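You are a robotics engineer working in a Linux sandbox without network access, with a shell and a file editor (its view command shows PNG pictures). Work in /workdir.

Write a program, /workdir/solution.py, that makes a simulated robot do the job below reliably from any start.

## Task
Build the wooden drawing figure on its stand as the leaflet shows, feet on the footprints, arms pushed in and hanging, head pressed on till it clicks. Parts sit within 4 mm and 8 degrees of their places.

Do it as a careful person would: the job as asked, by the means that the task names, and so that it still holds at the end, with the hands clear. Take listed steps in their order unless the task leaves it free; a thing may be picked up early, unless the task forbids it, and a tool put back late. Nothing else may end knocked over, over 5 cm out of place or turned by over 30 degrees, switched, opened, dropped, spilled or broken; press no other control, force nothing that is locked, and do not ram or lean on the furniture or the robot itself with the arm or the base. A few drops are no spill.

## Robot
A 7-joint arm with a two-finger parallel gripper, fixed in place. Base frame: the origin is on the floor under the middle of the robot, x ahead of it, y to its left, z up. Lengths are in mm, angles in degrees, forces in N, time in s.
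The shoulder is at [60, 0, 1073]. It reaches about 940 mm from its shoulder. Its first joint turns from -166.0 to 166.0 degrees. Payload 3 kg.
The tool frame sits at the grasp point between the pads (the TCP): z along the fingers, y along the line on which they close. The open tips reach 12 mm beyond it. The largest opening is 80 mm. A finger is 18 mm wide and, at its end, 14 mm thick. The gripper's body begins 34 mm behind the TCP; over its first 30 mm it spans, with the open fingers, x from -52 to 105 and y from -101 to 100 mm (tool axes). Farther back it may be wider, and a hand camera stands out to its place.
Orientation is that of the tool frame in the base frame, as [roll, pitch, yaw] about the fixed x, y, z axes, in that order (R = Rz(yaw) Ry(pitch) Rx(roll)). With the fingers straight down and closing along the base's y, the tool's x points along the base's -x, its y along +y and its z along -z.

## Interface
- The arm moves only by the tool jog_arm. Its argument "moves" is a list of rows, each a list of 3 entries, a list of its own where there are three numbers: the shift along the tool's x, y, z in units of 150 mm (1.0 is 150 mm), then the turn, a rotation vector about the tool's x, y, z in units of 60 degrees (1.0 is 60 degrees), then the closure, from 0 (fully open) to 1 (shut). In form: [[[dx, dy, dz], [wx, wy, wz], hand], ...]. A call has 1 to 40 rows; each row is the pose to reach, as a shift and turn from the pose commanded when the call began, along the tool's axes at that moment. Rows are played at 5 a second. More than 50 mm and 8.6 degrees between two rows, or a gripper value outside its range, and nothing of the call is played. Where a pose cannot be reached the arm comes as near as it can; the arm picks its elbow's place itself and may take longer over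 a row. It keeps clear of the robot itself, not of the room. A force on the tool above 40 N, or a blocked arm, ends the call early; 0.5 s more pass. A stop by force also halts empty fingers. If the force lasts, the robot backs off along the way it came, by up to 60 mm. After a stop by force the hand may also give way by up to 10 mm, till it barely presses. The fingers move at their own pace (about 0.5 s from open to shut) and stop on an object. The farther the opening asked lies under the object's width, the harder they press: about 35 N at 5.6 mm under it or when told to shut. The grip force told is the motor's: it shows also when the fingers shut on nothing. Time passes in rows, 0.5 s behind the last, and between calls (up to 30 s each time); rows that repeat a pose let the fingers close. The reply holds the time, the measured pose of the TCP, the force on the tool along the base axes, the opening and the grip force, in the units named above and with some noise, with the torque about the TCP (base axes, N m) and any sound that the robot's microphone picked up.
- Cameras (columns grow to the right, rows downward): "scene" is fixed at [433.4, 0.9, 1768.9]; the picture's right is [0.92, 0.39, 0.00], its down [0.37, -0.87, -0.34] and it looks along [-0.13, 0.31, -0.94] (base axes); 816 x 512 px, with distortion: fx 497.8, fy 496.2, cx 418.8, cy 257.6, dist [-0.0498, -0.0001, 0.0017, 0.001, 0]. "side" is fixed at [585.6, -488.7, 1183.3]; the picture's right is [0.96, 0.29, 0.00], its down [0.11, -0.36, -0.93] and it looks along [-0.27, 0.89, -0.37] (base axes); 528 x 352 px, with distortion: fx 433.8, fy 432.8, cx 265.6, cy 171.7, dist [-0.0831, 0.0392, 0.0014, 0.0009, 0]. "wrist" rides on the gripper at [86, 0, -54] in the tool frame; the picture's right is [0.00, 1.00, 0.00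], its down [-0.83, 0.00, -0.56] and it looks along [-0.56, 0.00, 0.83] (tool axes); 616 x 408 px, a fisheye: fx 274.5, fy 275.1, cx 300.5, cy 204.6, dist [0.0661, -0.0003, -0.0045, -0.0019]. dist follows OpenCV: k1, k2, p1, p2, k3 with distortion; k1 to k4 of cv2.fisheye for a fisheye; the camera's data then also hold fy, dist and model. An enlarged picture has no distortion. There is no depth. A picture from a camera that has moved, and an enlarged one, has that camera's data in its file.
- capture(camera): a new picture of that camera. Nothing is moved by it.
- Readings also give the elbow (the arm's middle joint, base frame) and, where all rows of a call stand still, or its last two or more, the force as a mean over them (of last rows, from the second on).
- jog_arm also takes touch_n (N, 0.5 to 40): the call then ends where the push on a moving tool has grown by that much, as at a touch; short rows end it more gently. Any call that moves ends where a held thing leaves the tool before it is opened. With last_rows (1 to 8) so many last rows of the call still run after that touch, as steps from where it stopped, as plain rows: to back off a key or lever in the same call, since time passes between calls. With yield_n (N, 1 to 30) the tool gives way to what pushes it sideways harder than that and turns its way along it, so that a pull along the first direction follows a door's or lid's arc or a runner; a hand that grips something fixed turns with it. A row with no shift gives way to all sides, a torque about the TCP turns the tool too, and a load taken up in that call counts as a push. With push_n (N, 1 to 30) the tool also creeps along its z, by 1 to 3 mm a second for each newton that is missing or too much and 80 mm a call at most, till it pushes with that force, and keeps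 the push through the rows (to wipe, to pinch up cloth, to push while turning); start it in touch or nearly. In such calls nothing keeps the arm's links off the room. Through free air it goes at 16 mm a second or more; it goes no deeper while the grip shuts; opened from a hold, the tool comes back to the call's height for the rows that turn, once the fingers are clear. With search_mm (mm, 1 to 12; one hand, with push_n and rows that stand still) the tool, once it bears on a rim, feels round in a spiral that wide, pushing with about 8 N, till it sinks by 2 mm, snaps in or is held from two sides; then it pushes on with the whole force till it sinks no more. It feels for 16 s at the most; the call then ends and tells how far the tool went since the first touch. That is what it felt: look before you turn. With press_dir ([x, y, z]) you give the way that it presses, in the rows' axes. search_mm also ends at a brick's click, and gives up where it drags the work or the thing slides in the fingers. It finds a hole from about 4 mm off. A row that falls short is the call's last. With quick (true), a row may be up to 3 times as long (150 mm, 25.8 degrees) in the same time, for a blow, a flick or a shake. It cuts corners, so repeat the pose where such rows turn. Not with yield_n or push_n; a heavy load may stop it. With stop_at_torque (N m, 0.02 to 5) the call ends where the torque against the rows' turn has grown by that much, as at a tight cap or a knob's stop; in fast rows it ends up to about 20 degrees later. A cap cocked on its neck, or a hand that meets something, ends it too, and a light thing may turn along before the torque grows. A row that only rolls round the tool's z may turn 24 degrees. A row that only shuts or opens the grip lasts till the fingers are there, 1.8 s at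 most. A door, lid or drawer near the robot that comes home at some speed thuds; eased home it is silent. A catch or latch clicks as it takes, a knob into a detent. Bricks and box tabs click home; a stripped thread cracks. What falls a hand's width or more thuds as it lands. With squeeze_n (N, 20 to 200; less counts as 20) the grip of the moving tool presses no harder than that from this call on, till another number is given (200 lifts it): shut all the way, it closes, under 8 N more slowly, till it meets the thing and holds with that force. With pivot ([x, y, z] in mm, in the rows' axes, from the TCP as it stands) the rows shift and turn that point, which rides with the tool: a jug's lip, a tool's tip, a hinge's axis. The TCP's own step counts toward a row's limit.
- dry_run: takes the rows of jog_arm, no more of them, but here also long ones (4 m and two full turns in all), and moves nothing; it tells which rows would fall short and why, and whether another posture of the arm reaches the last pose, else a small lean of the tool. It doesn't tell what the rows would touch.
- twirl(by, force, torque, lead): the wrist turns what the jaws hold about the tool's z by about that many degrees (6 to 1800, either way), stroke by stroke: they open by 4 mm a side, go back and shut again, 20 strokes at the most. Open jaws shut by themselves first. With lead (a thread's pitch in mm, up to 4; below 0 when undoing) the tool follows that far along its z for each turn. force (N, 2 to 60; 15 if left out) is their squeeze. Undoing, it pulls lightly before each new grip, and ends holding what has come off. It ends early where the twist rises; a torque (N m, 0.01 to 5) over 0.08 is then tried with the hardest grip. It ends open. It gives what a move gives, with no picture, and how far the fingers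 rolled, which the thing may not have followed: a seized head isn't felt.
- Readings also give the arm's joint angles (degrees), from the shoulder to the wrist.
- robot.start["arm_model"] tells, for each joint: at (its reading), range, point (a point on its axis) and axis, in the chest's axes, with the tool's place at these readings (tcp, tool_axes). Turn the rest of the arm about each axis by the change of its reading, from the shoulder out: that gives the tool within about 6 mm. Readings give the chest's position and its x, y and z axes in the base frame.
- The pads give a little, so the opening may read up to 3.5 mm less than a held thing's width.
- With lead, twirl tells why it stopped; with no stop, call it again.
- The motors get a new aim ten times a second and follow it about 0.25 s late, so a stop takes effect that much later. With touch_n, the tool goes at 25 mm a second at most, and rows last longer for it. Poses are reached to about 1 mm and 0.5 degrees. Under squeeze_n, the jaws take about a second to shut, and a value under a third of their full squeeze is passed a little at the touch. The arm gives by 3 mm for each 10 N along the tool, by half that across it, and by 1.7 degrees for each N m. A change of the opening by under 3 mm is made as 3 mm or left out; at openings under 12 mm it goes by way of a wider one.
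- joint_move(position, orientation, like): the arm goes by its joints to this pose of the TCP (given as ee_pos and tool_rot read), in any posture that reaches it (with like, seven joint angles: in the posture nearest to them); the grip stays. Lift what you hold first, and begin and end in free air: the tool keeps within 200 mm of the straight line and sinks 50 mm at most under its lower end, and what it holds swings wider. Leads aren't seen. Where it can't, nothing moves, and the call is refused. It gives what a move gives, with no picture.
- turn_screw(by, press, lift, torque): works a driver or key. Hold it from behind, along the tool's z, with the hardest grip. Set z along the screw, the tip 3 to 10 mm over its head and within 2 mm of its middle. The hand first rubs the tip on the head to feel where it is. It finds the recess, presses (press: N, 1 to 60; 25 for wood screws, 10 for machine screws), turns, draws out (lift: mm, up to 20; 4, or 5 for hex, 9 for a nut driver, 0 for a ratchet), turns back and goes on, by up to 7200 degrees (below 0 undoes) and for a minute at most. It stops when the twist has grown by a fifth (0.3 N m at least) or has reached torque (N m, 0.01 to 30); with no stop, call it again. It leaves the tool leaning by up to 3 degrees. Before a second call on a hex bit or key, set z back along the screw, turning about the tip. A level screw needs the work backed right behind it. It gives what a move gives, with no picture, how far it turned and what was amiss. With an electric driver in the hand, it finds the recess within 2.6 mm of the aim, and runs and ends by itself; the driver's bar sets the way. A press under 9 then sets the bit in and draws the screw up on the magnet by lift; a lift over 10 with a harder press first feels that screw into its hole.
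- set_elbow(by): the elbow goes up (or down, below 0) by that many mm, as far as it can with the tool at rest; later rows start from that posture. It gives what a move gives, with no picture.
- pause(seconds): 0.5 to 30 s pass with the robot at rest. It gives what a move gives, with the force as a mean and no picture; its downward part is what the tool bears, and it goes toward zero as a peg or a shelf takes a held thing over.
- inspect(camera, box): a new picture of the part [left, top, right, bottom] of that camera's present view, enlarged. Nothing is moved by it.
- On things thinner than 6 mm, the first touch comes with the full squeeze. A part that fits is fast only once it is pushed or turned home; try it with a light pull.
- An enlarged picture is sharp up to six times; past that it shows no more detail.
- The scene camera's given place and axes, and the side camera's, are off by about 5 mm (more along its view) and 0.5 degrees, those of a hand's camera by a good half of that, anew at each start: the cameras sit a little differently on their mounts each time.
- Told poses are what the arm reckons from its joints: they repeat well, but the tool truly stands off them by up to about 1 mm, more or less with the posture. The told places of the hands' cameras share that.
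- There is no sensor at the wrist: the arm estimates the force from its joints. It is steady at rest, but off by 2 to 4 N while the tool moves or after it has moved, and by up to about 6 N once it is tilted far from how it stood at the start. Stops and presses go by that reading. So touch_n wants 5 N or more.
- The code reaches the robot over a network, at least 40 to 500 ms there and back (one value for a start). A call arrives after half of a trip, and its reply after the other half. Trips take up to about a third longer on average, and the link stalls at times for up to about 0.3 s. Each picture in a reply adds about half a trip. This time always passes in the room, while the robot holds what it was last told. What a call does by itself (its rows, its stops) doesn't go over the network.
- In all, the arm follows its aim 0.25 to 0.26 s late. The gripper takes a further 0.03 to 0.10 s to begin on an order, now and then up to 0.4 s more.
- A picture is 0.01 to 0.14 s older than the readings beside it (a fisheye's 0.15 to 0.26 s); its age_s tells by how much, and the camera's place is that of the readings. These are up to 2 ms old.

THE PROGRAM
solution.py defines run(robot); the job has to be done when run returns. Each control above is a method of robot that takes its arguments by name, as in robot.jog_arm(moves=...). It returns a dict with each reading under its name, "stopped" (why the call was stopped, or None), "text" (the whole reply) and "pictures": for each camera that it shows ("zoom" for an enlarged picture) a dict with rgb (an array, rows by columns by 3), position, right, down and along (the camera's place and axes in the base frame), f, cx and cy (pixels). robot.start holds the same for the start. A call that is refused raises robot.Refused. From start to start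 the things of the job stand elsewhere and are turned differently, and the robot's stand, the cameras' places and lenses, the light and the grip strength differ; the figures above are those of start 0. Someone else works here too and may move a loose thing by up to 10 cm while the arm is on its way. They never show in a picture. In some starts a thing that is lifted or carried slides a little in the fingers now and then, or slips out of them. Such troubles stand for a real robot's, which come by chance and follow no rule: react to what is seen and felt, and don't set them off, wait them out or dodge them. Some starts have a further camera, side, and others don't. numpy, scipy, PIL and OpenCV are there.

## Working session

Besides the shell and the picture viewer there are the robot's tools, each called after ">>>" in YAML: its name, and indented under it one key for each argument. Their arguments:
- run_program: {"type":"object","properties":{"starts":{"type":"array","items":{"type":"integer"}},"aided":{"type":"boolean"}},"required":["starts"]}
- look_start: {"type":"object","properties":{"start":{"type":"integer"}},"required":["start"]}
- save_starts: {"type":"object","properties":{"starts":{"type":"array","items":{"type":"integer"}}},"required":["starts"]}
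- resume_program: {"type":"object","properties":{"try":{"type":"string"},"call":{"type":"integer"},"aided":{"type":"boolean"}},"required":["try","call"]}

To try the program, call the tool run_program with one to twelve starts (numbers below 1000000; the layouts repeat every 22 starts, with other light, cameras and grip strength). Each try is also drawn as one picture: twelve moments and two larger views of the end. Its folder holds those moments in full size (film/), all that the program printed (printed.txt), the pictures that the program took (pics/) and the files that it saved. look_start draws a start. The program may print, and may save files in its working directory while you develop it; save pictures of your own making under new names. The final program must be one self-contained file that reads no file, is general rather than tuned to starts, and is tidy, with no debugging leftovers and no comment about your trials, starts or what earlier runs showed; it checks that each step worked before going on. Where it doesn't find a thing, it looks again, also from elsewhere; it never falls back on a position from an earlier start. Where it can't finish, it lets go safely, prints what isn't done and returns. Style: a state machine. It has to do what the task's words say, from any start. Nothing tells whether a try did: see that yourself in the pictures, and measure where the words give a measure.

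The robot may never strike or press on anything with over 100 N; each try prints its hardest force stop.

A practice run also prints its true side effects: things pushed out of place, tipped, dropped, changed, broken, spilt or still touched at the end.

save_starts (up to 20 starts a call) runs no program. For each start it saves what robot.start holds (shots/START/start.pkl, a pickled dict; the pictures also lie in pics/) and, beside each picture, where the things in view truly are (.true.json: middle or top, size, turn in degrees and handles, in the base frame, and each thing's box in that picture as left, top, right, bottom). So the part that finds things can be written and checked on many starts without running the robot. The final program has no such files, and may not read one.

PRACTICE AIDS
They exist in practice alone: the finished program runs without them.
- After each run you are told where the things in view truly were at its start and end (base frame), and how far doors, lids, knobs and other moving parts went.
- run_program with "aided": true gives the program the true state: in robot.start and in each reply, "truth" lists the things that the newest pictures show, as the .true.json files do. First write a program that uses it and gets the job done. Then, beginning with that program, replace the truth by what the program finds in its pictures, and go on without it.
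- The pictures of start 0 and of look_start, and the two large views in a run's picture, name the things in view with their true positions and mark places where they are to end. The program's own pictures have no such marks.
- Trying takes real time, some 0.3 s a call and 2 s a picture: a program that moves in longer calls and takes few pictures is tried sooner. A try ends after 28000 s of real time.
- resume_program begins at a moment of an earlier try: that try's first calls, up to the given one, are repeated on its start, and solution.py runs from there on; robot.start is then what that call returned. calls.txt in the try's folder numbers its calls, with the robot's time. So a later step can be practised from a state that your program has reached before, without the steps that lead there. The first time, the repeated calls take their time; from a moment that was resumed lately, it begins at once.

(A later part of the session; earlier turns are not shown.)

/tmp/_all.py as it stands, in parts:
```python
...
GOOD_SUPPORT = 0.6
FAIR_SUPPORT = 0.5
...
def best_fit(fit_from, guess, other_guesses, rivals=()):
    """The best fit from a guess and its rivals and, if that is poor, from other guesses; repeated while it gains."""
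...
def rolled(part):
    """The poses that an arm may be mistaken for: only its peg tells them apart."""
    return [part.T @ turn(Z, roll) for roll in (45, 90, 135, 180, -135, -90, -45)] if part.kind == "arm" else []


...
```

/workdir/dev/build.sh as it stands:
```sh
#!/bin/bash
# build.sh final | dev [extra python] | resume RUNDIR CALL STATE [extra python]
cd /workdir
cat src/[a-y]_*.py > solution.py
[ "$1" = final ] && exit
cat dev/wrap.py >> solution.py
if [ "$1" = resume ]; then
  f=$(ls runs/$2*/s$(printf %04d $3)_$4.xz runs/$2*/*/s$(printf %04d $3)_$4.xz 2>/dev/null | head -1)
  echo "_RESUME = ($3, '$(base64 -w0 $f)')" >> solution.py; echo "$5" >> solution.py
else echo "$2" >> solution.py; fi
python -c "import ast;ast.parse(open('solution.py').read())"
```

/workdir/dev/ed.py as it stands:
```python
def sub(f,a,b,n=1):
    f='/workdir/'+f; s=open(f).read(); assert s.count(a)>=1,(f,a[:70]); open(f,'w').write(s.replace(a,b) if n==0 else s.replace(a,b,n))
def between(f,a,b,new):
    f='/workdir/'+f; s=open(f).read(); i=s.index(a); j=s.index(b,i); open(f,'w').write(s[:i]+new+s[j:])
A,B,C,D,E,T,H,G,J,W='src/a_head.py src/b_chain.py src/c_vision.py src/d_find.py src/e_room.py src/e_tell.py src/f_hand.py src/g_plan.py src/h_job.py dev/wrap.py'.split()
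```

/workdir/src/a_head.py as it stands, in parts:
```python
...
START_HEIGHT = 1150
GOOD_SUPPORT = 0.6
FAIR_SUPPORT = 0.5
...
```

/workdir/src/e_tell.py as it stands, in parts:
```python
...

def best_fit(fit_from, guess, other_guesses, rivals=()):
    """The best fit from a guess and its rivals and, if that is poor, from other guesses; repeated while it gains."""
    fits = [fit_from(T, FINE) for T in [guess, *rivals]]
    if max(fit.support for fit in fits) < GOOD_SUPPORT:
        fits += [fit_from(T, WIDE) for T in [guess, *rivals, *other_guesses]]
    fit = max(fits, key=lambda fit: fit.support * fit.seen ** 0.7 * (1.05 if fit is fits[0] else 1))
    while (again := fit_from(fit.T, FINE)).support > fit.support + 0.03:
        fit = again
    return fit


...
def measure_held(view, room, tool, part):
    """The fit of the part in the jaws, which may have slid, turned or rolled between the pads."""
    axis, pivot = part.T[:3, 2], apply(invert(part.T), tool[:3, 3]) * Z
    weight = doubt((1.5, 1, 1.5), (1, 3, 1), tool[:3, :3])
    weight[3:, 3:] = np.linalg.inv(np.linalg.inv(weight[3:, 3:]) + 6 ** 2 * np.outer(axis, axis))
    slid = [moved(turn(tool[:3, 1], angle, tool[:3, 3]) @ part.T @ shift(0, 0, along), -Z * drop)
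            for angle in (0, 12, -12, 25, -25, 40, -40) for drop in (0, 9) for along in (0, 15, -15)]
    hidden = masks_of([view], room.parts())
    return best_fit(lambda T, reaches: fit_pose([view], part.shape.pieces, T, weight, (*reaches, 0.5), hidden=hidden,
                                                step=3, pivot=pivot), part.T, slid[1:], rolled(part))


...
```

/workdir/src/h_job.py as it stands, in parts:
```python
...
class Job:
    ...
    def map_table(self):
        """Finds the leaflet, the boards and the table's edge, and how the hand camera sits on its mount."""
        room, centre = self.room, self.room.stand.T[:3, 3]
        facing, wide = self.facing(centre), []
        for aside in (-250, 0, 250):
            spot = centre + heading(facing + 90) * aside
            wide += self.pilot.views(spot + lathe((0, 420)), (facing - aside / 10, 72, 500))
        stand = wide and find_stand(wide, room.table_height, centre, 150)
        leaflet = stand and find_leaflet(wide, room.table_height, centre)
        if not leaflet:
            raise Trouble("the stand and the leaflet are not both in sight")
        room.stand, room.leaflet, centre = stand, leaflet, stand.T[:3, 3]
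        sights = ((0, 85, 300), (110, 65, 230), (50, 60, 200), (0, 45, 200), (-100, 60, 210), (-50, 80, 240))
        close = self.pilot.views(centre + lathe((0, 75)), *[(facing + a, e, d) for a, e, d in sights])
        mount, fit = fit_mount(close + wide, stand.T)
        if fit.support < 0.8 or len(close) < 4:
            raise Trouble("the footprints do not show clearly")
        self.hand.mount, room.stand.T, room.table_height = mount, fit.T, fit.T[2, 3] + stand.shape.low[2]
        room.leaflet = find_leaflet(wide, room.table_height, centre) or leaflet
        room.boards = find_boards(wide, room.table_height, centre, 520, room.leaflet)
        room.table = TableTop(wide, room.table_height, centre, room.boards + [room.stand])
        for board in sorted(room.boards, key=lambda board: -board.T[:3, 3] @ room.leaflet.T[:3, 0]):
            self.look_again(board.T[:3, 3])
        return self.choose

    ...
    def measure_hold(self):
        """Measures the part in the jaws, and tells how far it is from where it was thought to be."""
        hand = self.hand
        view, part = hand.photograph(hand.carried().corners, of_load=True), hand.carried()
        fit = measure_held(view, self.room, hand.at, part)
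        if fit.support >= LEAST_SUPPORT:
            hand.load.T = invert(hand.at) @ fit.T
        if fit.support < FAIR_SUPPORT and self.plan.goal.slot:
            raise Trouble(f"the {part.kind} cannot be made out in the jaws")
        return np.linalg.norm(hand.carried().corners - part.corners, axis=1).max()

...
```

```bash
cd /workdir; cat > /tmp/e.py <<'E'
exec(open('/workdir/dev/ed.py').read())
sub(J,'''        if fit.support < FAIR_SUPPORT and self.plan.goal.slot:''','''        if self.plan.goal.slot and fit.support < (SURE_SUPPORT if part.kind == "arm" else FAIR_SUPPORT):''')
sub(A,"GOOD_SUPPORT = 0.6","SURE_SUPPORT = 0.8\nGOOD_SUPPORT = 0.6")
sub(J,"if fit.support < 0.8 or len(close)","if fit.support < SURE_SUPPORT or len(close)")
sub(T,'''def best_fit(fit_from, guess, other_guesses, rivals=()):''','''def best_fit(fit_from, guess, other_guesses, rivals=(), enough=GOOD_SUPPORT):''')
sub(T,"    if max(fit.support for fit in fits) < GOOD_SUPPORT:","    if max(fit.support for fit in fits) < enough:")
sub(T,"part.T, slid[1:], rolled(part))","part.T, slid[1:], rolled(part), SURE_SUPPORT)")
E
python /tmp/e.py; awk 'length>120' src/*.py; dev/build.sh dev
```

```text
(no output)
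```

>>> run_program:
  starts: [33,34,35,37,44,45,46,47]

```text
start 33: the program ran to its end; ended at 1394 s after 997 calls; force stops 0; side effects: none; picture: runs/047_start33/film.png
truly, at the start (base frame, mm): figure stand middle [442.0, 400.0, 761.0], turned -39.0 degrees; wooden lower leg middle [240.0, 514.0, 799.0], turned -63.0 degrees; wooden thigh middle [117.0, 571.0, 791.0], turned -132.0 degrees; wooden arm middle [584.0, 251.0, 759.0], turned -141.0 degrees; wooden lower leg middle [242.0, 747.0, 799.0], turned -95.0 degrees; wooden thigh middle [293.0, 681.0, 791.0], turned 171.0 degrees; wooden arm middle [586.0, 131.0, 756.0], turned -90.0 degrees; wooden hip block middle [540.0, 181.0, 784.0], turned -65.0 degrees; wooden waist ball middle [104.0, 709.0, 758.0], turned -41.0 degrees; wooden chest block middle [793.0, 179.0, 786.0], turned 72.0 degrees; wooden head middle [733.0, 144.0, 762.0], turned 12.0 degrees; leg parts board middle [211.0, 642.0, 749.0], turned -45.0 degrees
truly, at the end (base frame, mm): figure stand middle [442.0, 400.0, 761.0], turned -39.0 degrees; wooden lower leg middle [422.0, 401.0, 812.0], turned -38.0 degrees; wooden thigh middle [456.0, 389.0, 888.0], turned -177.0 degrees; wooden arm middle [419.0, 421.0, 954.0], turned -41.0 degrees; wooden lower leg middle [448.0, 380.0, 812.0], turned -39.0 degrees; wooden thigh middle [429.0, 410.0, 888.0], turned 153.0 degrees; wooden arm middle [465.0, 380.0, 954.0], turned 139.0 degrees; wooden hip block middle [443.0, 400.0, 952.0], turned -39.0 degrees; wooden waist ball middle [443.0, 400.0, 960.0], turned -144.0 degrees; wooden chest block middle [442.0, 400.0, 1006.0], turned 138.0 degrees; wooden head middle [442.0, 400.0, 1057.0], turned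 -26.0 degrees
TROUBLES ['728 check_hold: the arm cannot be made out in the jaws', '733 check_hold: the arm cannot be made out in the jaws', '738 check_hold: the arm cannot be made out in the jaws', '792 push_in: the chest cannot be watched from here', '821 check: the right arm is not to be seen in its place']
MISFIT {'left lower leg': [-0.3, 2.7], 'right lower leg': [-0.4, 3.7], 'right thigh': [0.9, 0.0], 'left thigh': [0.5, 0.0], 'hip block': [-0.8, -0.6], 'waist ball': [-0.2, 0.0], 'chest block': [0.5, 0.3], 'head': [-0.3, 0.0], 'left arm': [-1.5, -0.1], 'right arm': [-0.3, -0.1]}
The figure is built.

start 34: the program ran to its end; ended at 1514 s after 879 calls; force stops 0; side effects: none; picture: runs/047_start34/film.png
truly, at the start (base frame, mm): figure stand middle [463.0, 385.0, 761.0], turned -47.0 degrees; wooden lower leg middle [171.0, 565.0, 799.0], turned 52.0 degrees; wooden thigh middle [42.0, 711.0, 753.0], turned -101.0 degrees; wooden arm middle [610.0, 249.0, 756.0], turned 156.0 degrees; wooden lower leg middle [233.0, 629.0, 799.0], turned -70.0 degrees; wooden thigh middle [326.0, 699.0, 791.0], turned -108.0 degrees; wooden arm middle [809.0, 238.0, 752.0], turned -16.0 degrees; wooden hip block middle [685.0, 171.0, 784.0], turned -60.0 degrees; wooden waist ball middle [130.0, 536.0, 758.0], turned 139.0 degrees; wooden chest block middle [555.0, 153.0, 786.0], turned 148.0 degrees; wooden head middle [736.0, 110.0, 762.0], turned -121.0 degrees; body parts board middle [666.0, 189.0, 820.0], turned -46.0 degrees
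truly, at the end (base frame, mm): figure stand middle [463.0, 385.0, 761.0], turned -47.0 degrees; wooden lower leg middle [466.0, 365.0, 812.0], turned -47.0 degrees; wooden thigh middle [475.0, 373.0, 888.0], turned 143.0 degrees; wooden arm middle [442.0, 409.0, 954.0], turned -48.0 degrees; wooden lower leg middle [443.0, 389.0, 812.0], turned -46.0 degrees; wooden thigh middle [451.0, 398.0, 888.0], turned -34.0 degrees; wooden arm middle [478.0, 263.0, 747.0], turned 143.0 degrees; wooden hip block middle [464.0, 386.0, 952.0], turned -46.0 degrees; wooden waist ball middle [463.0, 386.0, 960.0], turned -33.0 degrees; wooden chest block middle [463.0, 386.0, 1006.0], turned 132.0 degrees; wooden head middle [463.0, 386.0, 1057.0], turned -59.0 degrees; body parts board middle [668.0, 189.0, 820.0], turned -47.0 degrees; drawing figure leaflet middle [628.0, 621.0, 873.0], turned -45.0 degrees; leg parts board middle [211.0, 642.0, 749.0], turned -45.0 degrees
TROUBLES ['2 find_stand: the stand is not in sight', '688 take: the part slipped out of the fingers', '746 choose: the arm cannot be gripped where it is', "862 align: the part's seat cannot be seen", '865 find_figure: the stand is not in sight', '866 find_figure: the stand is not in sight', '867 find_figure: the stand is not in sight', '868 find_figure: the stand is not in sight', '869 find_figure: the stand is not in sight', '870 find_figure: the stand is not in sight', '871 find_figure: the stand is not in sight', '872 find_figure: the stand is not in sight', '873 find_figure: the stand is not in sight', '874 find_figure: the stand is not in sight', '875 find_figure: the stand is not in sight']
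MISFIT {'left lower leg': [0.3, 0.8], 'right lower leg': [0.2, 1.7], 'right thigh': [1.1, 0.0], 'left thigh': [-0.1, 0.0], 'hip block': [-1.0, -1.0], 'waist ball': [0.1, 0.0], 'chest block': [0.6, -1.1], 'head': [-0.4, 0.0], 'right arm': [0.1, 0.8]}
Not done: the left arm is not on the figure.

start 35: the program ran to its end; ended at 1714 s after 1349 calls; force stops 0; side effects: none; picture: runs/047_start35/film.png
truly, at the start (base frame, mm): figure stand middle [421.0, 420.0, 761.0], turned -57.0 degrees; wooden lower leg middle [128.0, 756.0, 799.0], turned -124.0 degrees; wooden thigh middle [210.0, 470.0, 753.0], turned 40.0 degrees; wooden arm middle [688.0, 172.0, 752.0], turned 2.0 degrees; wooden lower leg middle [174.0, 633.0, 799.0], turned -48.0 degrees; wooden thigh middle [52.0, 604.0, 791.0], turned 0.0 degrees; wooden arm middle [588.0, 237.0, 756.0], turned 149.0 degrees; wooden hip block middle [685.0, 346.0, 784.0], turned 94.0 degrees; wooden waist ball middle [106.0, 573.0, 758.0], turned 53.0 degrees; wooden chest block middle [600.0, 106.0, 786.0], turned -47.0 degrees; wooden head middle [474.0, 239.0, 762.0], turned 117.0 degrees; body parts board middle [616.0, 238.0, 820.0], turned -49.0 degrees; drawing figure leaflet middle [596.0, 654.0, 873.0], turned -45.0 degrees
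truly, at the end (base frame, mm): figure stand middle [421.0, 420.0, 761.0], turned -57.0 degrees; wooden lower leg middle [421.0, 399.0, 812.0], turned -57.0 degrees; wooden thigh middle [431.0, 405.0, 888.0], turned -57.0 degrees; wooden arm middle [438.0, 390.0, 954.0], turned 123.0 degrees; wooden lower leg middle [402.0, 427.0, 812.0], turned -56.0 degrees; wooden thigh middle [412.0, 434.0, 888.0], turned 90.0 degrees; wooden arm middle [571.0, 169.0, 764.0], turned -128.0 degrees; wooden hip block middle [422.0, 420.0, 952.0], turned -56.0 degrees; wooden waist ball middle [422.0, 419.0, 960.0], turned -61.0 degrees; wooden chest block middle [422.0, 419.0, 1006.0], turned -57.0 degrees; wooden head middle [422.0, 419.0, 1057.0], turned -31.0 degrees; body parts board middle [603.0, 246.0, 820.0], turned -50.0 degrees
TROUBLES ['2 find_stand: the stand is not in sight', '105 carry: the part slipped out of the fingers', '316 approach: something has been moved', '465 approach: something has been moved', '549 approach: something has been moved', '733 take: the part slipped out of the fingers', '808 check_hold: the arm cannot be made out in the jaws', '812 check_hold: the arm cannot be made out in the jaws', '817 check_hold: the arm cannot be made out in the jaws', '821 check_hold: the arm cannot be made out in the jaws', '952 choose: the arm cannot be gripped where it is', '984 approach: something has been moved', '1106 check_hold: the arm cannot be made out in the jaws', '1111 check_hold: the arm cannot be made out in the jaws', '1115 check_hold: the arm cannot be made out in the jaws', '1119 check_hold: the arm cannot be made out in the jaws', "1273 carry: there is no clear way to the part's place", "1274 carry: there is no clear way to the part's place", "1275 carry: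 there is no clear way to the part's place", "1276 carry: there is no clear way to the part's place", '1347 approach: the arm lies otherwise than it seemed']
MISFIT {'left lower leg': [0.5, -0.2], 'right lower leg': [0.5, 0.2], 'left thigh': [0.9, 0.0], 'right thigh': [0.2, 0.0], 'hip block': [-0.8, 0.7], 'waist ball': [-0.0, 0.0], 'chest block': [0.5, -0.4], 'head': [-0.3, 0.0], 'left arm': [1.6, -2.2]}
Not done: the right arm is not on the figure.

start 37: the program ran to its end; ended at 1306 s after 955 calls; force stops 0; side effects: none; picture: runs/047_start37/film.png
truly, at the start (base frame, mm): figure stand middle [355.0, 459.0, 761.0], turned -64.0 degrees; wooden lower leg middle [146.0, 552.0, 799.0], turned -115.0 degrees; wooden thigh middle [3.0, 820.0, 752.0], turned -135.0 degrees; wooden arm middle [541.0, 286.0, 756.0], turned 170.0 degrees; wooden lower leg middle [130.0, 778.0, 799.0], turned -119.0 degrees; wooden thigh middle [88.0, 676.0, 791.0], turned 139.0 degrees; wooden arm middle [643.0, 160.0, 755.0], turned 38.0 degrees; wooden hip block middle [597.0, 256.0, 784.0], turned -154.0 degrees; wooden waist ball middle [35.0, 594.0, 755.0], turned -72.0 degrees; wooden chest block middle [719.0, 243.0, 786.0], turned -163.0 degrees; wooden head middle [578.0, 165.0, 762.0], turned 116.0 degrees
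truly, at the end (base frame, mm): figure stand middle [355.0, 459.0, 761.0], turned -64.0 degrees; wooden lower leg middle [337.0, 468.0, 812.0], turned -63.0 degrees; wooden thigh middle [348.0, 474.0, 888.0], turned -13.0 degrees; wooden arm middle [341.0, 486.0, 954.0], turned -63.0 degrees; wooden lower leg middle [352.0, 438.0, 812.0], turned -64.0 degrees; wooden thigh middle [363.0, 443.0, 888.0], turned -147.0 degrees; wooden arm middle [369.0, 430.0, 954.0], turned 117.0 degrees; wooden hip block middle [356.0, 458.0, 952.0], turned -63.0 degrees; wooden waist ball middle [356.0, 458.0, 960.0], turned 16.0 degrees; wooden chest block middle [356.0, 458.0, 1006.0], turned -64.0 degrees; wooden head middle [356.0, 458.0, 1057.0], turned -24.0 degrees; drawing figure leaflet middle [605.0, 654.0, 873.0], turned -46.0 degrees; body parts board middle [581.0, 267.0, 820.0], turned -51.0 degrees
TROUBLES ['440 approach: something has been moved', '802 approach: something has been moved']
MISFIT {'right lower leg': [0.3, 0.6], 'left lower leg': [0.2, 0.1], 'left thigh': [0.3, 0.0], 'right thigh': [0.8, 0.0], 'hip block': [-0.7, 0.1], 'waist ball': [-0.4, 0.0], 'chest block': [0.5, -0.0], 'head': [-0.3, 0.0], 'right arm': [-0.5, 0.2], 'left arm': [-1.0, -0.2]}
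The figure is built.

start 44: the program ran to its end; ended at 1025 s after 843 calls; force stops 0; side effects: none; picture: runs/047_start44/film.png
truly, at the start (base frame, mm): figure stand middle [384.0, 360.0, 761.0], turned -32.0 degrees; wooden lower leg middle [187.0, 592.0, 799.0], turned 89.0 degrees; wooden thigh middle [117.0, 540.0, 791.0], turned -82.0 degrees; wooden arm middle [524.0, 243.0, 756.0], turned -102.0 degrees; wooden lower leg middle [174.0, 711.0, 799.0], turned -113.0 degrees; wooden thigh middle [86.0, 738.0, 791.0], turned 71.0 degrees; wooden arm middle [494.0, 141.0, 756.0], turned 138.0 degrees; wooden hip block middle [636.0, 153.0, 784.0], turned -63.0 degrees; wooden waist ball middle [133.0, 461.0, 758.0], turned -126.0 degrees; wooden chest block middle [593.0, 50.0, 786.0], turned -36.0 degrees; wooden head middle [529.0, 103.0, 762.0], turned 14.0 degrees; leg parts board middle [140.0, 642.0, 749.0], turned -45.0 degrees; drawing figure leaflet middle [580.0, 609.0, 873.0], turned -47.0 degrees; body parts board middle [567.0, 186.0, 820.0], turned -43.0 degrees
truly, at the end (base frame, mm): figure stand middle [384.0, 360.0, 761.0], turned -32.0 degrees; wooden lower leg middle [363.0, 359.0, 812.0], turned -32.0 degrees; wooden thigh middle [399.0, 351.0, 888.0], turned 147.0 degrees; wooden arm middle [412.0, 343.0, 954.0], turned 148.0 degrees; wooden lower leg middle [392.0, 341.0, 812.0], turned -32.0 degrees; wooden thigh middle [369.0, 369.0, 888.0], turned -79.0 degrees; wooden arm middle [357.0, 379.0, 954.0], turned -32.0 degrees; wooden hip block middle [384.0, 361.0, 952.0], turned -32.0 degrees; wooden waist ball middle [384.0, 361.0, 960.0], turned -83.0 degrees; wooden chest block middle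 [384.0, 361.0, 1006.0], turned -32.0 degrees; wooden head middle [384.0, 361.0, 1057.0], turned 11.0 degrees; drawing figure leaflet middle [580.0, 609.0, 873.0], turned -47.0 degrees
TROUBLES ['2 find_stand: the stand is not in sight', '266 approach: something has been moved', '308 carry: the part slipped out of the fingers']
MISFIT {'right lower leg': [-0.0, -0.1], 'left lower leg': [-0.0, 0.1], 'right thigh': [0.4, 0.0], 'left thigh': [1.3, 0.0], 'hip block': [-0.9, -0.4], 'waist ball': [-0.3, 0.0], 'chest block': [0.2, -0.1], 'head': [-0.2, 0.0], 'left arm': [1.7, -0.5], 'right arm': [0.7, -1.5]}
The figure is built.

start 45: the program ran to its end; ended at 1281 s after 815 calls; force stops 0; side effects: none; picture: runs/047_start45/film.png
truly, at the start (base frame, mm): figure stand middle [395.0, 489.0, 761.0], turned -28.0 degrees; wooden lower leg middle [163.0, 815.0, 799.0], turned 68.0 degrees; wooden thigh middle [127.0, 629.0, 791.0], turned 129.0 degrees; wooden arm middle [711.0, 408.0, 756.0], turned 33.0 degrees; wooden lower leg middle [275.0, 776.0, 799.0], turned 6.0 degrees; wooden thigh middle [148.0, 740.0, 791.0], turned -123.0 degrees; wooden arm middle [687.0, 290.0, 756.0], turned -77.0 degrees; wooden hip block middle [547.0, 320.0, 784.0], turned 23.0 degrees; wooden waist ball middle [35.0, 779.0, 758.0], turned 157.0 degrees; wooden chest block middle [626.0, 138.0, 786.0], turned -71.0 degrees; wooden head middle [784.0, 294.0, 762.0], turned -95.0 degrees
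truly, at the end (base frame, mm): figure stand middle [395.0, 489.0, 761.0], turned -28.0 degrees; wooden lower leg middle [374.0, 486.0, 812.0], turned -27.0 degrees; wooden thigh middle [410.0, 481.0, 888.0], turned -152.0 degrees; wooden arm middle [422.0, 475.0, 954.0], turned 152.0 degrees; wooden lower leg middle [404.0, 470.0, 812.0], turned -27.0 degrees; wooden thigh middle [380.0, 497.0, 888.0], turned -15.0 degrees; wooden arm middle [367.0, 504.0, 954.0], turned -28.0 degrees; wooden hip block middle [395.0, 489.0, 952.0], turned 152.0 degrees; wooden waist ball middle [395.0, 490.0, 960.0], turned -112.0 degrees; wooden chest block middle [395.0, 490.0, 1006.0], turned -28.0 degrees; wooden head middle [395.0, 490.0, 1057.0], turned -50.0 degrees
TROUBLES ['2 find_stand: the stand is not in sight', '586 approach: the arm lies otherwise than it seemed', '704 approach: the arm lies otherwise than it seemed']
MISFIT {'left lower leg': [0.0, -0.2], 'right lower leg': [0.1, 0.2], 'right thigh': [0.7, 0.0], 'left thigh': [1.3, 0.0], 'hip block': [-1.3, 0.3], 'waist ball': [0.0, 0.0], 'chest block': [0.5, -0.6], 'head': [-0.4, 0.0], 'left arm': [-1.4, -0.2], 'right arm': [-0.5, 0.3]}
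The figure is built.

start 46: the program ran to its end; ended at 1650 s after 1285 calls; force stops 0; side effects: none; picture: runs/047_start46/film.png
truly, at the start (base frame, mm): figure stand middle [481.0, 146.0, 761.0], turned -112.0 degrees; wooden lower leg middle [367.0, 520.0, 799.0], turned -42.0 degrees; wooden thigh middle [445.0, 507.0, 791.0], turned 59.0 degrees; wooden arm middle [453.0, -234.0, 752.0], turned -37.0 degrees; wooden lower leg middle [581.0, 575.0, 799.0], turned -80.0 degrees; wooden thigh middle [539.0, 513.0, 791.0], turned 126.0 degrees; wooden arm middle [539.0, -119.0, 756.0], turned 31.0 degrees; wooden hip block middle [516.0, -200.0, 784.0], turned 97.0 degrees; wooden waist ball middle [599.0, 481.0, 758.0], turned 80.0 degrees; wooden chest block middle [389.0, -134.0, 786.0], turned 34.0 degrees; wooden head middle [595.0, -219.0, 762.0], turned -178.0 degrees; body parts board middle [496.0, -119.0, 820.0], turned -85.0 degrees
truly, at the end (base frame, mm): figure stand middle [481.0, 146.0, 761.0], turned -112.0 degrees; wooden lower leg middle [463.0, 135.0, 812.0], turned -113.0 degrees; wooden thigh middle [488.0, 162.0, 888.0], turned -100.0 degrees; wooden arm middle [493.0, 175.0, 954.0], turned -112.0 degrees; wooden lower leg middle [476.0, 167.0, 812.0], turned -111.0 degrees; wooden thigh middle [475.0, 130.0, 888.0], turned -125.0 degrees; wooden arm middle [470.0, 116.0, 954.0], turned 68.0 degrees; wooden hip block middle [481.0, 146.0, 952.0], turned -111.0 degrees; wooden waist ball middle [482.0, 146.0, 960.0], turned -48.0 degrees; wooden chest block middle [481.0, 146.0, 1006.0], turned 68.0 degrees; wooden head middle [481.0, 146.0, 1057.0], turned -14.0 degrees; body parts board middle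 [503.0, -115.0, 820.0], turned -85.0 degrees
TROUBLES ['304 approach: something has been moved', '684 align: the arm cannot be made out in the jaws', '909 check_hold: the arm cannot be made out in the jaws']
MISFIT {'left lower leg': [-0.1, -0.0], 'right lower leg': [0.1, 1.3], 'left thigh': [1.2, 0.0], 'right thigh': [1.5, 0.0], 'hip block': [-1.7, 0.6], 'waist ball': [1.1, 0.0], 'chest block': [0.6, 0.0], 'head': [-0.3, 0.0], 'right arm': [-0.5, -0.0], 'left arm': [0.3, 0.6]}
The figure is built.

start 47: the program ran to its end; ended at 1154 s after 899 calls; force stops 0; side effects: none; picture: runs/047_start47/film.png
truly, at the start (base frame, mm): figure stand middle [643.0, 126.0, 761.0], turned -94.0 degrees; wooden lower leg middle [698.0, 463.0, 799.0], turned -160.0 degrees; wooden thigh middle [521.0, 590.0, 791.0], turned -96.0 degrees; wooden arm middle [501.0, -211.0, 755.0], turned -160.0 degrees; wooden lower leg middle [655.0, 534.0, 799.0], turned -142.0 degrees; wooden thigh middle [582.0, 469.0, 791.0], turned 123.0 degrees; wooden arm middle [643.0, -164.0, 756.0], turned 147.0 degrees; wooden hip block middle [582.0, -179.0, 784.0], turned -99.0 degrees; wooden waist ball middle [523.0, 414.0, 758.0], turned 44.0 degrees; wooden chest block middle [668.0, -229.0, 786.0], turned -70.0 degrees; wooden head middle [735.0, -115.0, 762.0], turned 54.0 degrees; leg parts board middle [603.0, 505.0, 749.0], turned -90.0 degrees
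truly, at the end (base frame, mm): figure stand middle [643.0, 126.0, 761.0], turned -94.0 degrees; wooden lower leg middle [629.0, 110.0, 812.0], turned -95.0 degrees; wooden thigh middle [642.0, 109.0, 888.0], turned -22.0 degrees; wooden arm middle [646.0, 156.0, 954.0], turned -95.0 degrees; wooden lower leg middle [632.0, 144.0, 812.0], turned -95.0 degrees; wooden thigh middle [644.0, 143.0, 888.0], turned 119.0 degrees; wooden arm middle [640.0, 93.0, 954.0], turned 85.0 degrees; wooden hip block middle [643.0, 126.0, 952.0], turned 86.0 degrees; wooden waist ball middle [643.0, 126.0, 960.0], turned -141.0 degrees; wooden chest block middle [643.0, 126.0, 1006.0], turned 84.0 degrees; wooden head middle [643.0, 126.0, 1057.0], turned 33.0 degrees; drawing figure leaflet middle [891.0, 221.0, 873.0], turned -89.0 degrees; body parts board middle [596.0, -106.0, 820.0], turned -90.0 degrees
TROUBLES ['2 find_stand: the stand is not in sight', '371 approach: something has been moved', '465 approach: something has been moved']
MISFIT {'left lower leg': [0.4, -0.8], 'right lower leg': [0.3, -0.4], 'left thigh': [-0.1, 0.0], 'right thigh': [0.2, 0.0], 'hip block': [-0.7, -0.5], 'waist ball': [0.3, 0.0], 'chest block': [0.7, -0.6], 'head': [-0.2, 0.0], 'right arm': [-1.5, 0.2], 'left arm': [1.2, 0.3]}
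The figure is built.
```

```bash
cd /workdir; awk '/^\[8[0-9][0-9]\|/,/^\[867\|/' runs/047_start34/log.txt | grep -v "built .*sup [01].[789]\|built .*sup 1.00" | cut -c1-190 | head -40; echo; grep -h "held  arm" runs/047_start{33,35,46}/log.txt | cut -c1-100; ls runs/047_start3[35]/*held_arm* runs/047_start46/*held_arm* | cut -d/ -f2,3 | tr '\n' ' '
```

```text
[814|1083s|744] choose
[814|1083s|744] survey
    parts [('arm', [641, 100, 763], 87)] strays 0
[840|1117s|762] choose
  PLAN left arm tilt 87 cost 11.70 | z -88.0 open 12/28 tw 0 | pick lean 3 | place lean 70 from -176 cam down spin -75 | exit [ 0.  0. 50.]
[840|1117s|763] approach
    loose arm         n1 sup 0.98/99 d [-0.1 -0.1 -0. ] [ 0.   0.1 -0.2]
    loose arm         n2 sup 0.80/319 d [-0.5  0.1  0.2] [0.2 0.2 0.2]
[848|1131s|770] reach_in
[851|1136s|771] take
[853|1139s|773] carry
[857|1147s|780] check_hold
    held  arm         sup 0.82/142 d [ 0.3 -1.6 -3.5] [-4.  -6.7 -1.4] gap 10.8
[860|1150s|783] align
    sights h 70 []
    sights h 28 []
  TROUBLE align: the part's seat cannot be seen
[862|1152s|784] recover
[865|1156s|786] find_figure
  TROUBLE find_figure: the stand is not in sight
[865|1156s|833] recover
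[866|1188s|847] find_figure
  TROUBLE find_figure: the stand is not in sight
[866|1188s|898] recover
[867|1219s|911] find_figure
[867|1219s|973] recover
[868|1251s|986] find_figure
  TROUBLE find_figure: the stand is not in sight
[868|1251s|1060] recover
[869|1282s|1073] find_figure
  TROUBLE find_figure: the stand is not in sight
[869|1282s|1142] recover
[870|1314s|1155] find_figure
  TROUBLE find_figure: the stand is not in sight
[870|1314s|1217] recover
[871|1346s|1231] find_figure
  TROUBLE find_figure: the stand is not in sight
[871|1346s|1285] recover
[872|1378s|1299] find_figure
  TROUBLE find_figure: the stand is not in sight

    held  arm         sup 0.98/264 d [-0.3  0.9  0.4] [ 1.7 -0.5  0.1] gap 13.9
    held  arm         sup 0.97/254 d [ 0.5 -0.1 -0.4] [-0.3 -0.4 -0. ] gap 13.8
    held  arm         sup 0.78/195 d [-0.3  0.8 -1.5] [2.6 0.8 0.7] gap 12.8
    held  arm         sup 0.77/194 d [ 0.2  0.5 -0.9] [ 0.8 -0.   0.1] gap 12.8
    held  arm         sup 0.76/194 d [ 0.2 -0.6 -0.5] [ 0.1 -0.8 -0. ] gap 12.8
    held  arm         sup 0.90/191 d [-0.2  0.7 -1.2] [3.6 0.9 0.4] gap 12.8
    held  arm         sup 0.89/193 d [ 0.4  0.5 -0.4] [ 1.4 -0.4  0.1] gap 12.8
    held  arm         sup 0.99/302 d [-0.2  0.6  0.1] [-1.5 -0.4 -0.2] gap 14.1
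    held  arm         sup 0.96/284 d [-0.2  0.1 -0.1] [-0.1 -0.1 -0.2] gap 14.1
    held  arm         sup 0.76/195 d [ 0.2 -0.   1.4] [-0.3 -0.6 -0.3] gap 12.3
    held  arm         sup 0.76/190 d [-0.3  0.   0. ] [-0.  0.  0.] gap 12.3
    held  arm         sup 0.77/190 d [-0.1 -0.1  0.1] [-0.3 -0.1  0. ] gap 12.3
    held  arm         sup 0.75/189 d [0.3 0.2 0. ] [0.1 0.1 0.1] gap 12.3
    held  arm         sup 0.65/187 d [-0.  -0.6 -0.7] [-0.4 -0.   0.1] gap 12.3
    held  arm         sup 0.97/184 d [-1.1  0.2  7.9] [ 3.7 18.1 -2.8] gap 13.8
    held  arm         sup 0.99/343 d [-0.6  0.2  0.6] [ 0.5 -0.3  0.1] gap 13.8
    held  arm         sup 0.75/179 d [-0.1  1.  -0.4] [ 3.3 -0.2 -1.2] gap 12.4
    held  arm         sup 0.78/179 d [ 0.2 -0.2 -0.3] [-0.3 -0.  -0. ] gap 12.4
    held  arm         sup 0.76/178 d [ 0.  -0.1 -0.1] [-0.2  0.   0. ] gap 12.4
    held  arm         sup 0.77/179 d [0. 0. 0.] [ 0.3  0.1 -0. ] gap 12.4
    held  arm         sup 0.75/181 d [-0.1  0.5  0.9] [ 0.7 -0.  -0.1] gap 12.4
    held  arm         sup 0.76/173 d [-0.1  0.9 -0.4] [1.4 0.6 0. ] gap 12.8
    held  arm         sup 0.80/212 d [0.6 2.5 0.8] [17.3  1.9 -3.5] gap 12.8
    held  arm         sup 0.72/220 d [0.3 0.2 0.2] [ 1.1 -0.2 -0.2] gap 12.8
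    held  arm         sup 0.90/172 d [ 9.3 -0.  -1.7] [2.7 0.1 0.2] gap 12.5
    held  arm         sup 0.80/237 d [-0.  -0.4  0. ] [-0.3 -0.3 -0. ] gap 12.5
    held  arm         sup 0.95/241 d [ 0.8  0.4 -0.7] [-0.2 -0.6  0. ] gap 12.5
    held  arm         sup 0.98/227 d [-0.  -0.3  0.5] [-0.2  0.4  0.1] gap 12.5
    held  arm         sup 0.87/203 d [ 0.4 -1.2 -0.9] [-7.6  2.  -3.5] gap 15.2
    held  arm         sup 0.89/199 d [ 0.6 -0.4 -0.5] [-0. -0. -0.] gap 15.2
    held  arm         sup 0.77/314 d [ 0.3 -0.5 -3. ] [ 0.2 -4.7 -0.9] gap 13.7
    held  arm         sup 0.95/327 d [3.1 0.7 3.3] [5.1 4.7 1.6] gap 13.7
    held  arm         sup 0.93/338 d [-0.4 -1.4 -0.2] [-2.4 -0.6  0.4] gap 12.5
    held  arm         sup 0.95/348 d [0.5 0.9 0. ] [-0.1  0.2  0.2] gap 12.5
    held  arm         sup 0.97/211 d [-0.7 -0.6 -0.2] [-0.7 -0.3 -0.2] gap 13.7
    held  arm         sup 0.98/282 d [ 0.5  0.9 -0.2] [ 0.7 -0.1  0.2] gap 13.7
    held  arm         sup 0.95/364 d [-0.5 -0.  -0.7] [ 1.5 -0.8 -0.3] gap 12.5
    held  arm         sup 0.95/241 d [-1.5 -0.3 -0.1] [ 1.3 -1.1  0.2] gap 12.1
047_start33/f0622_held_arm.jpg 047_start33/f0637_held_arm.jpg 047_start33/f0728_held_arm.jpg 047_start33/f0733_held_arm.jpg 047_start33/f0738_held_arm.jpg 047_start33/f0744_held_arm.jpg 047_start33/f0759_held_arm.jpg 047_start33/f0898_held_arm.jpg 047_start33/f0913_held_arm.jpg 047_start35/f0808_held_arm.jpg 047_start35/f0812_held_arm.jpg 047_start35/f0817_held_arm.jpg 047_start35/f0821_held_arm.jpg 047_start35/f0827_held_arm.jpg 047_start35/f0891_held_arm.jpg 047_start35/f0906_held_arm.jpg 047_start35/f1106_held_arm.jpg 047_start35/f1111_held_arm.jpg 047_start35/f1115_held_arm.jpg 047_start35/f1119_held_arm.jpg 047_start35/f1127_held_arm.jpg 047_start35/f1202_held_arm.jpg 047_start35/f1280_held_arm.jpg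 047_start35/f1286_held_arm.jpg 047_start46/f0669_held_arm.jpg 047_start46/f0684_held_arm.jpg 047_start46/f0705_held_arm.jpg 047_start46/f0720_held_arm.jpg 047_start46/f0830_held_arm.jpg 047_start46/f0834_held_arm.jpg 047_start46/f0909_held_arm.jpg 047_start46/f0918_held_arm.jpg 047_start46/f0997_held_arm.jpg 047_start46/f1004_held_arm.jpg 047_start46/f1081_held_arm.jpg 047_start46/f1088_held_arm.jpg 047_start46/f1168_held_arm.jpg 047_start46/f1183_held_arm.jpg 
```

```bash
cd /workdir; python -c "
import cv2,numpy as np
a=[cv2.imread('runs/'+n) for n in ('047_start33/f0728_held_arm.jpg','047_start35/f0808_held_arm.jpg','047_start35/f1106_held_arm.jpg','047_start46/f0684_held_arm.jpg','043_start29/'+sorted(__import__('glob').glob('runs/043_start29/f07*held_arm.jpg'))[0].split('/')[-1],'047_start33/f0759_held_arm.jpg')]
cv2.imwrite('/tmp/m.png',np.vstack([np.hstack(a[:3]),np.hstack(a[3:])]))"; grep -n "PLAN.*arm\|TROUBLE " runs/047_start35/log.txt | tail -32 | cut -c1-160
```

```text
324:  PLAN left arm tilt 88 cost 11.89 | z -77.9 open 14/30 tw 0 | pick lean 12 | place lean 78 from -166 cam down spin -75 | exit 
328:  TROUBLE check_hold: the arm cannot be made out in the jaws
331:  PLAN left arm tilt 88 cost 12.85 | z -78.0 open 14/30 tw 0 | pick lean 12 | place lean 75 from -170 cam - spin -90 | exit 
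335:  TROUBLE check_hold: the arm cannot be made out in the jaws
338:  PLAN REST arm tilt 88 cost 3.83 | z -77.7 open 14/30 tw 0 | pick lean 12 | place lean 12 from -114 cam down spin 0 | exit 
357:  PLAN left arm tilt 89 cost 22.00 | z -44.0 open 16/32 tw 0 | pick lean 1 | place lean 62 from -48 cam up spin -35 | exit [ 0.  0. 50.]
391:  TROUBLE choose: the arm cannot be gripped where it is
397:  PLAN NUDGE arm by [-13.7 -51.2   0. ] lean 30 cost 0.1
401:  TROUBLE approach: something has been moved
407:  PLAN NUDGE arm by [-51.2 -13.7   0. ] lean 30 cost 0.0
428:  PLAN right arm tilt 88 cost 10.18 | z -77.4 open 14/30 tw 0 | pick lean 12 | place lean 76 from 15 cam down spin -75 | exit [ 0.  0. 50.]
437:  TROUBLE check_hold: the arm cannot be made out in the jaws
440:  PLAN right arm tilt 87 cost 11.68 | z -77.5 open 14/30 tw 0 | pick lean 13 | place lean 72 from 16 cam down spin -75 | exit 
444:  TROUBLE check_hold: the arm cannot be made out in the jaws
447:  PLAN right arm tilt 87 cost 12.70 | z -77.2 open 14/30 tw 0 | pick lean 13 | place lean 73 from 16 cam down spin -75 | exit 
451:  TROUBLE check_hold: the arm cannot be made out in the jaws
454:  PLAN right arm tilt 87 cost 13.71 | z -77.2 open 14/30 tw 0 | pick lean 13 | place lean 73 from 16 cam down spin -75 | exit 
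458:  TROUBLE check_hold: the arm cannot be made out in the jaws
461:  PLAN REST arm tilt 87 cost 4.48 | z -77.2 open 14/30 tw 0 | pick lean 13 | place lean 13 from 82 cam down spin 0 | exit 
482:  PLAN REST arm tilt 87 cost 3.47 | z -66.0 open 14/30 tw 0 | pick lean 3 | place lean 3 from 66 cam down spin 0 | exit [ 0.  0. 50.]
507:  PLAN right arm tilt 85 cost 12.04 | z -67.4 open 14/30 tw 0 | pick lean 15 | place lean 88 from -10 cam - spin 90 | exit [ 0.  0. 50.]
514:  TROUBLE carry: there is no clear way to the part's place
517:  PLAN right arm tilt 85 cost 13.56 | z -67.0 open 14/30 tw 0 | pick lean 15 | place lean 88 from -10 cam - spin 90 | exit 
519:  TROUBLE carry: there is no clear way to the part's place
522:  PLAN right arm tilt 85 cost 14.56 | z -67.0 open 14/30 tw 0 | pick lean 15 | place lean 88 from -10 cam - spin 90 | exit 
524:  TROUBLE carry: there is no clear way to the part's place
527:  PLAN right arm tilt 85 cost 15.56 | z -67.0 open 14/30 tw 0 | pick lean 15 | place lean 88 from -10 cam - spin 90 | exit 
529:  TROUBLE carry: there is no clear way to the part's place
532:  PLAN REST arm tilt 85 cost 3.77 | z -67.0 open 14/30 tw 0 | pick lean 15 | place lean 15 from 68 cam down spin 0 | exit 
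537:  PLAN REST arm tilt 85 cost 3.67 | z -66.6 open 14/30 tw 0 | pick lean 24 | place lean 24 from 54 cam down spin 0 | exit 
557:  PLAN REST arm tilt 86 cost 3.06 | z -55.0 open 14/30 tw 0 | pick lean 4 | place lean 4 from 69 cam down spin 0 | exit [ 0.  0. 50.]
560:  TROUBLE approach: the arm lies otherwise than it seemed
```

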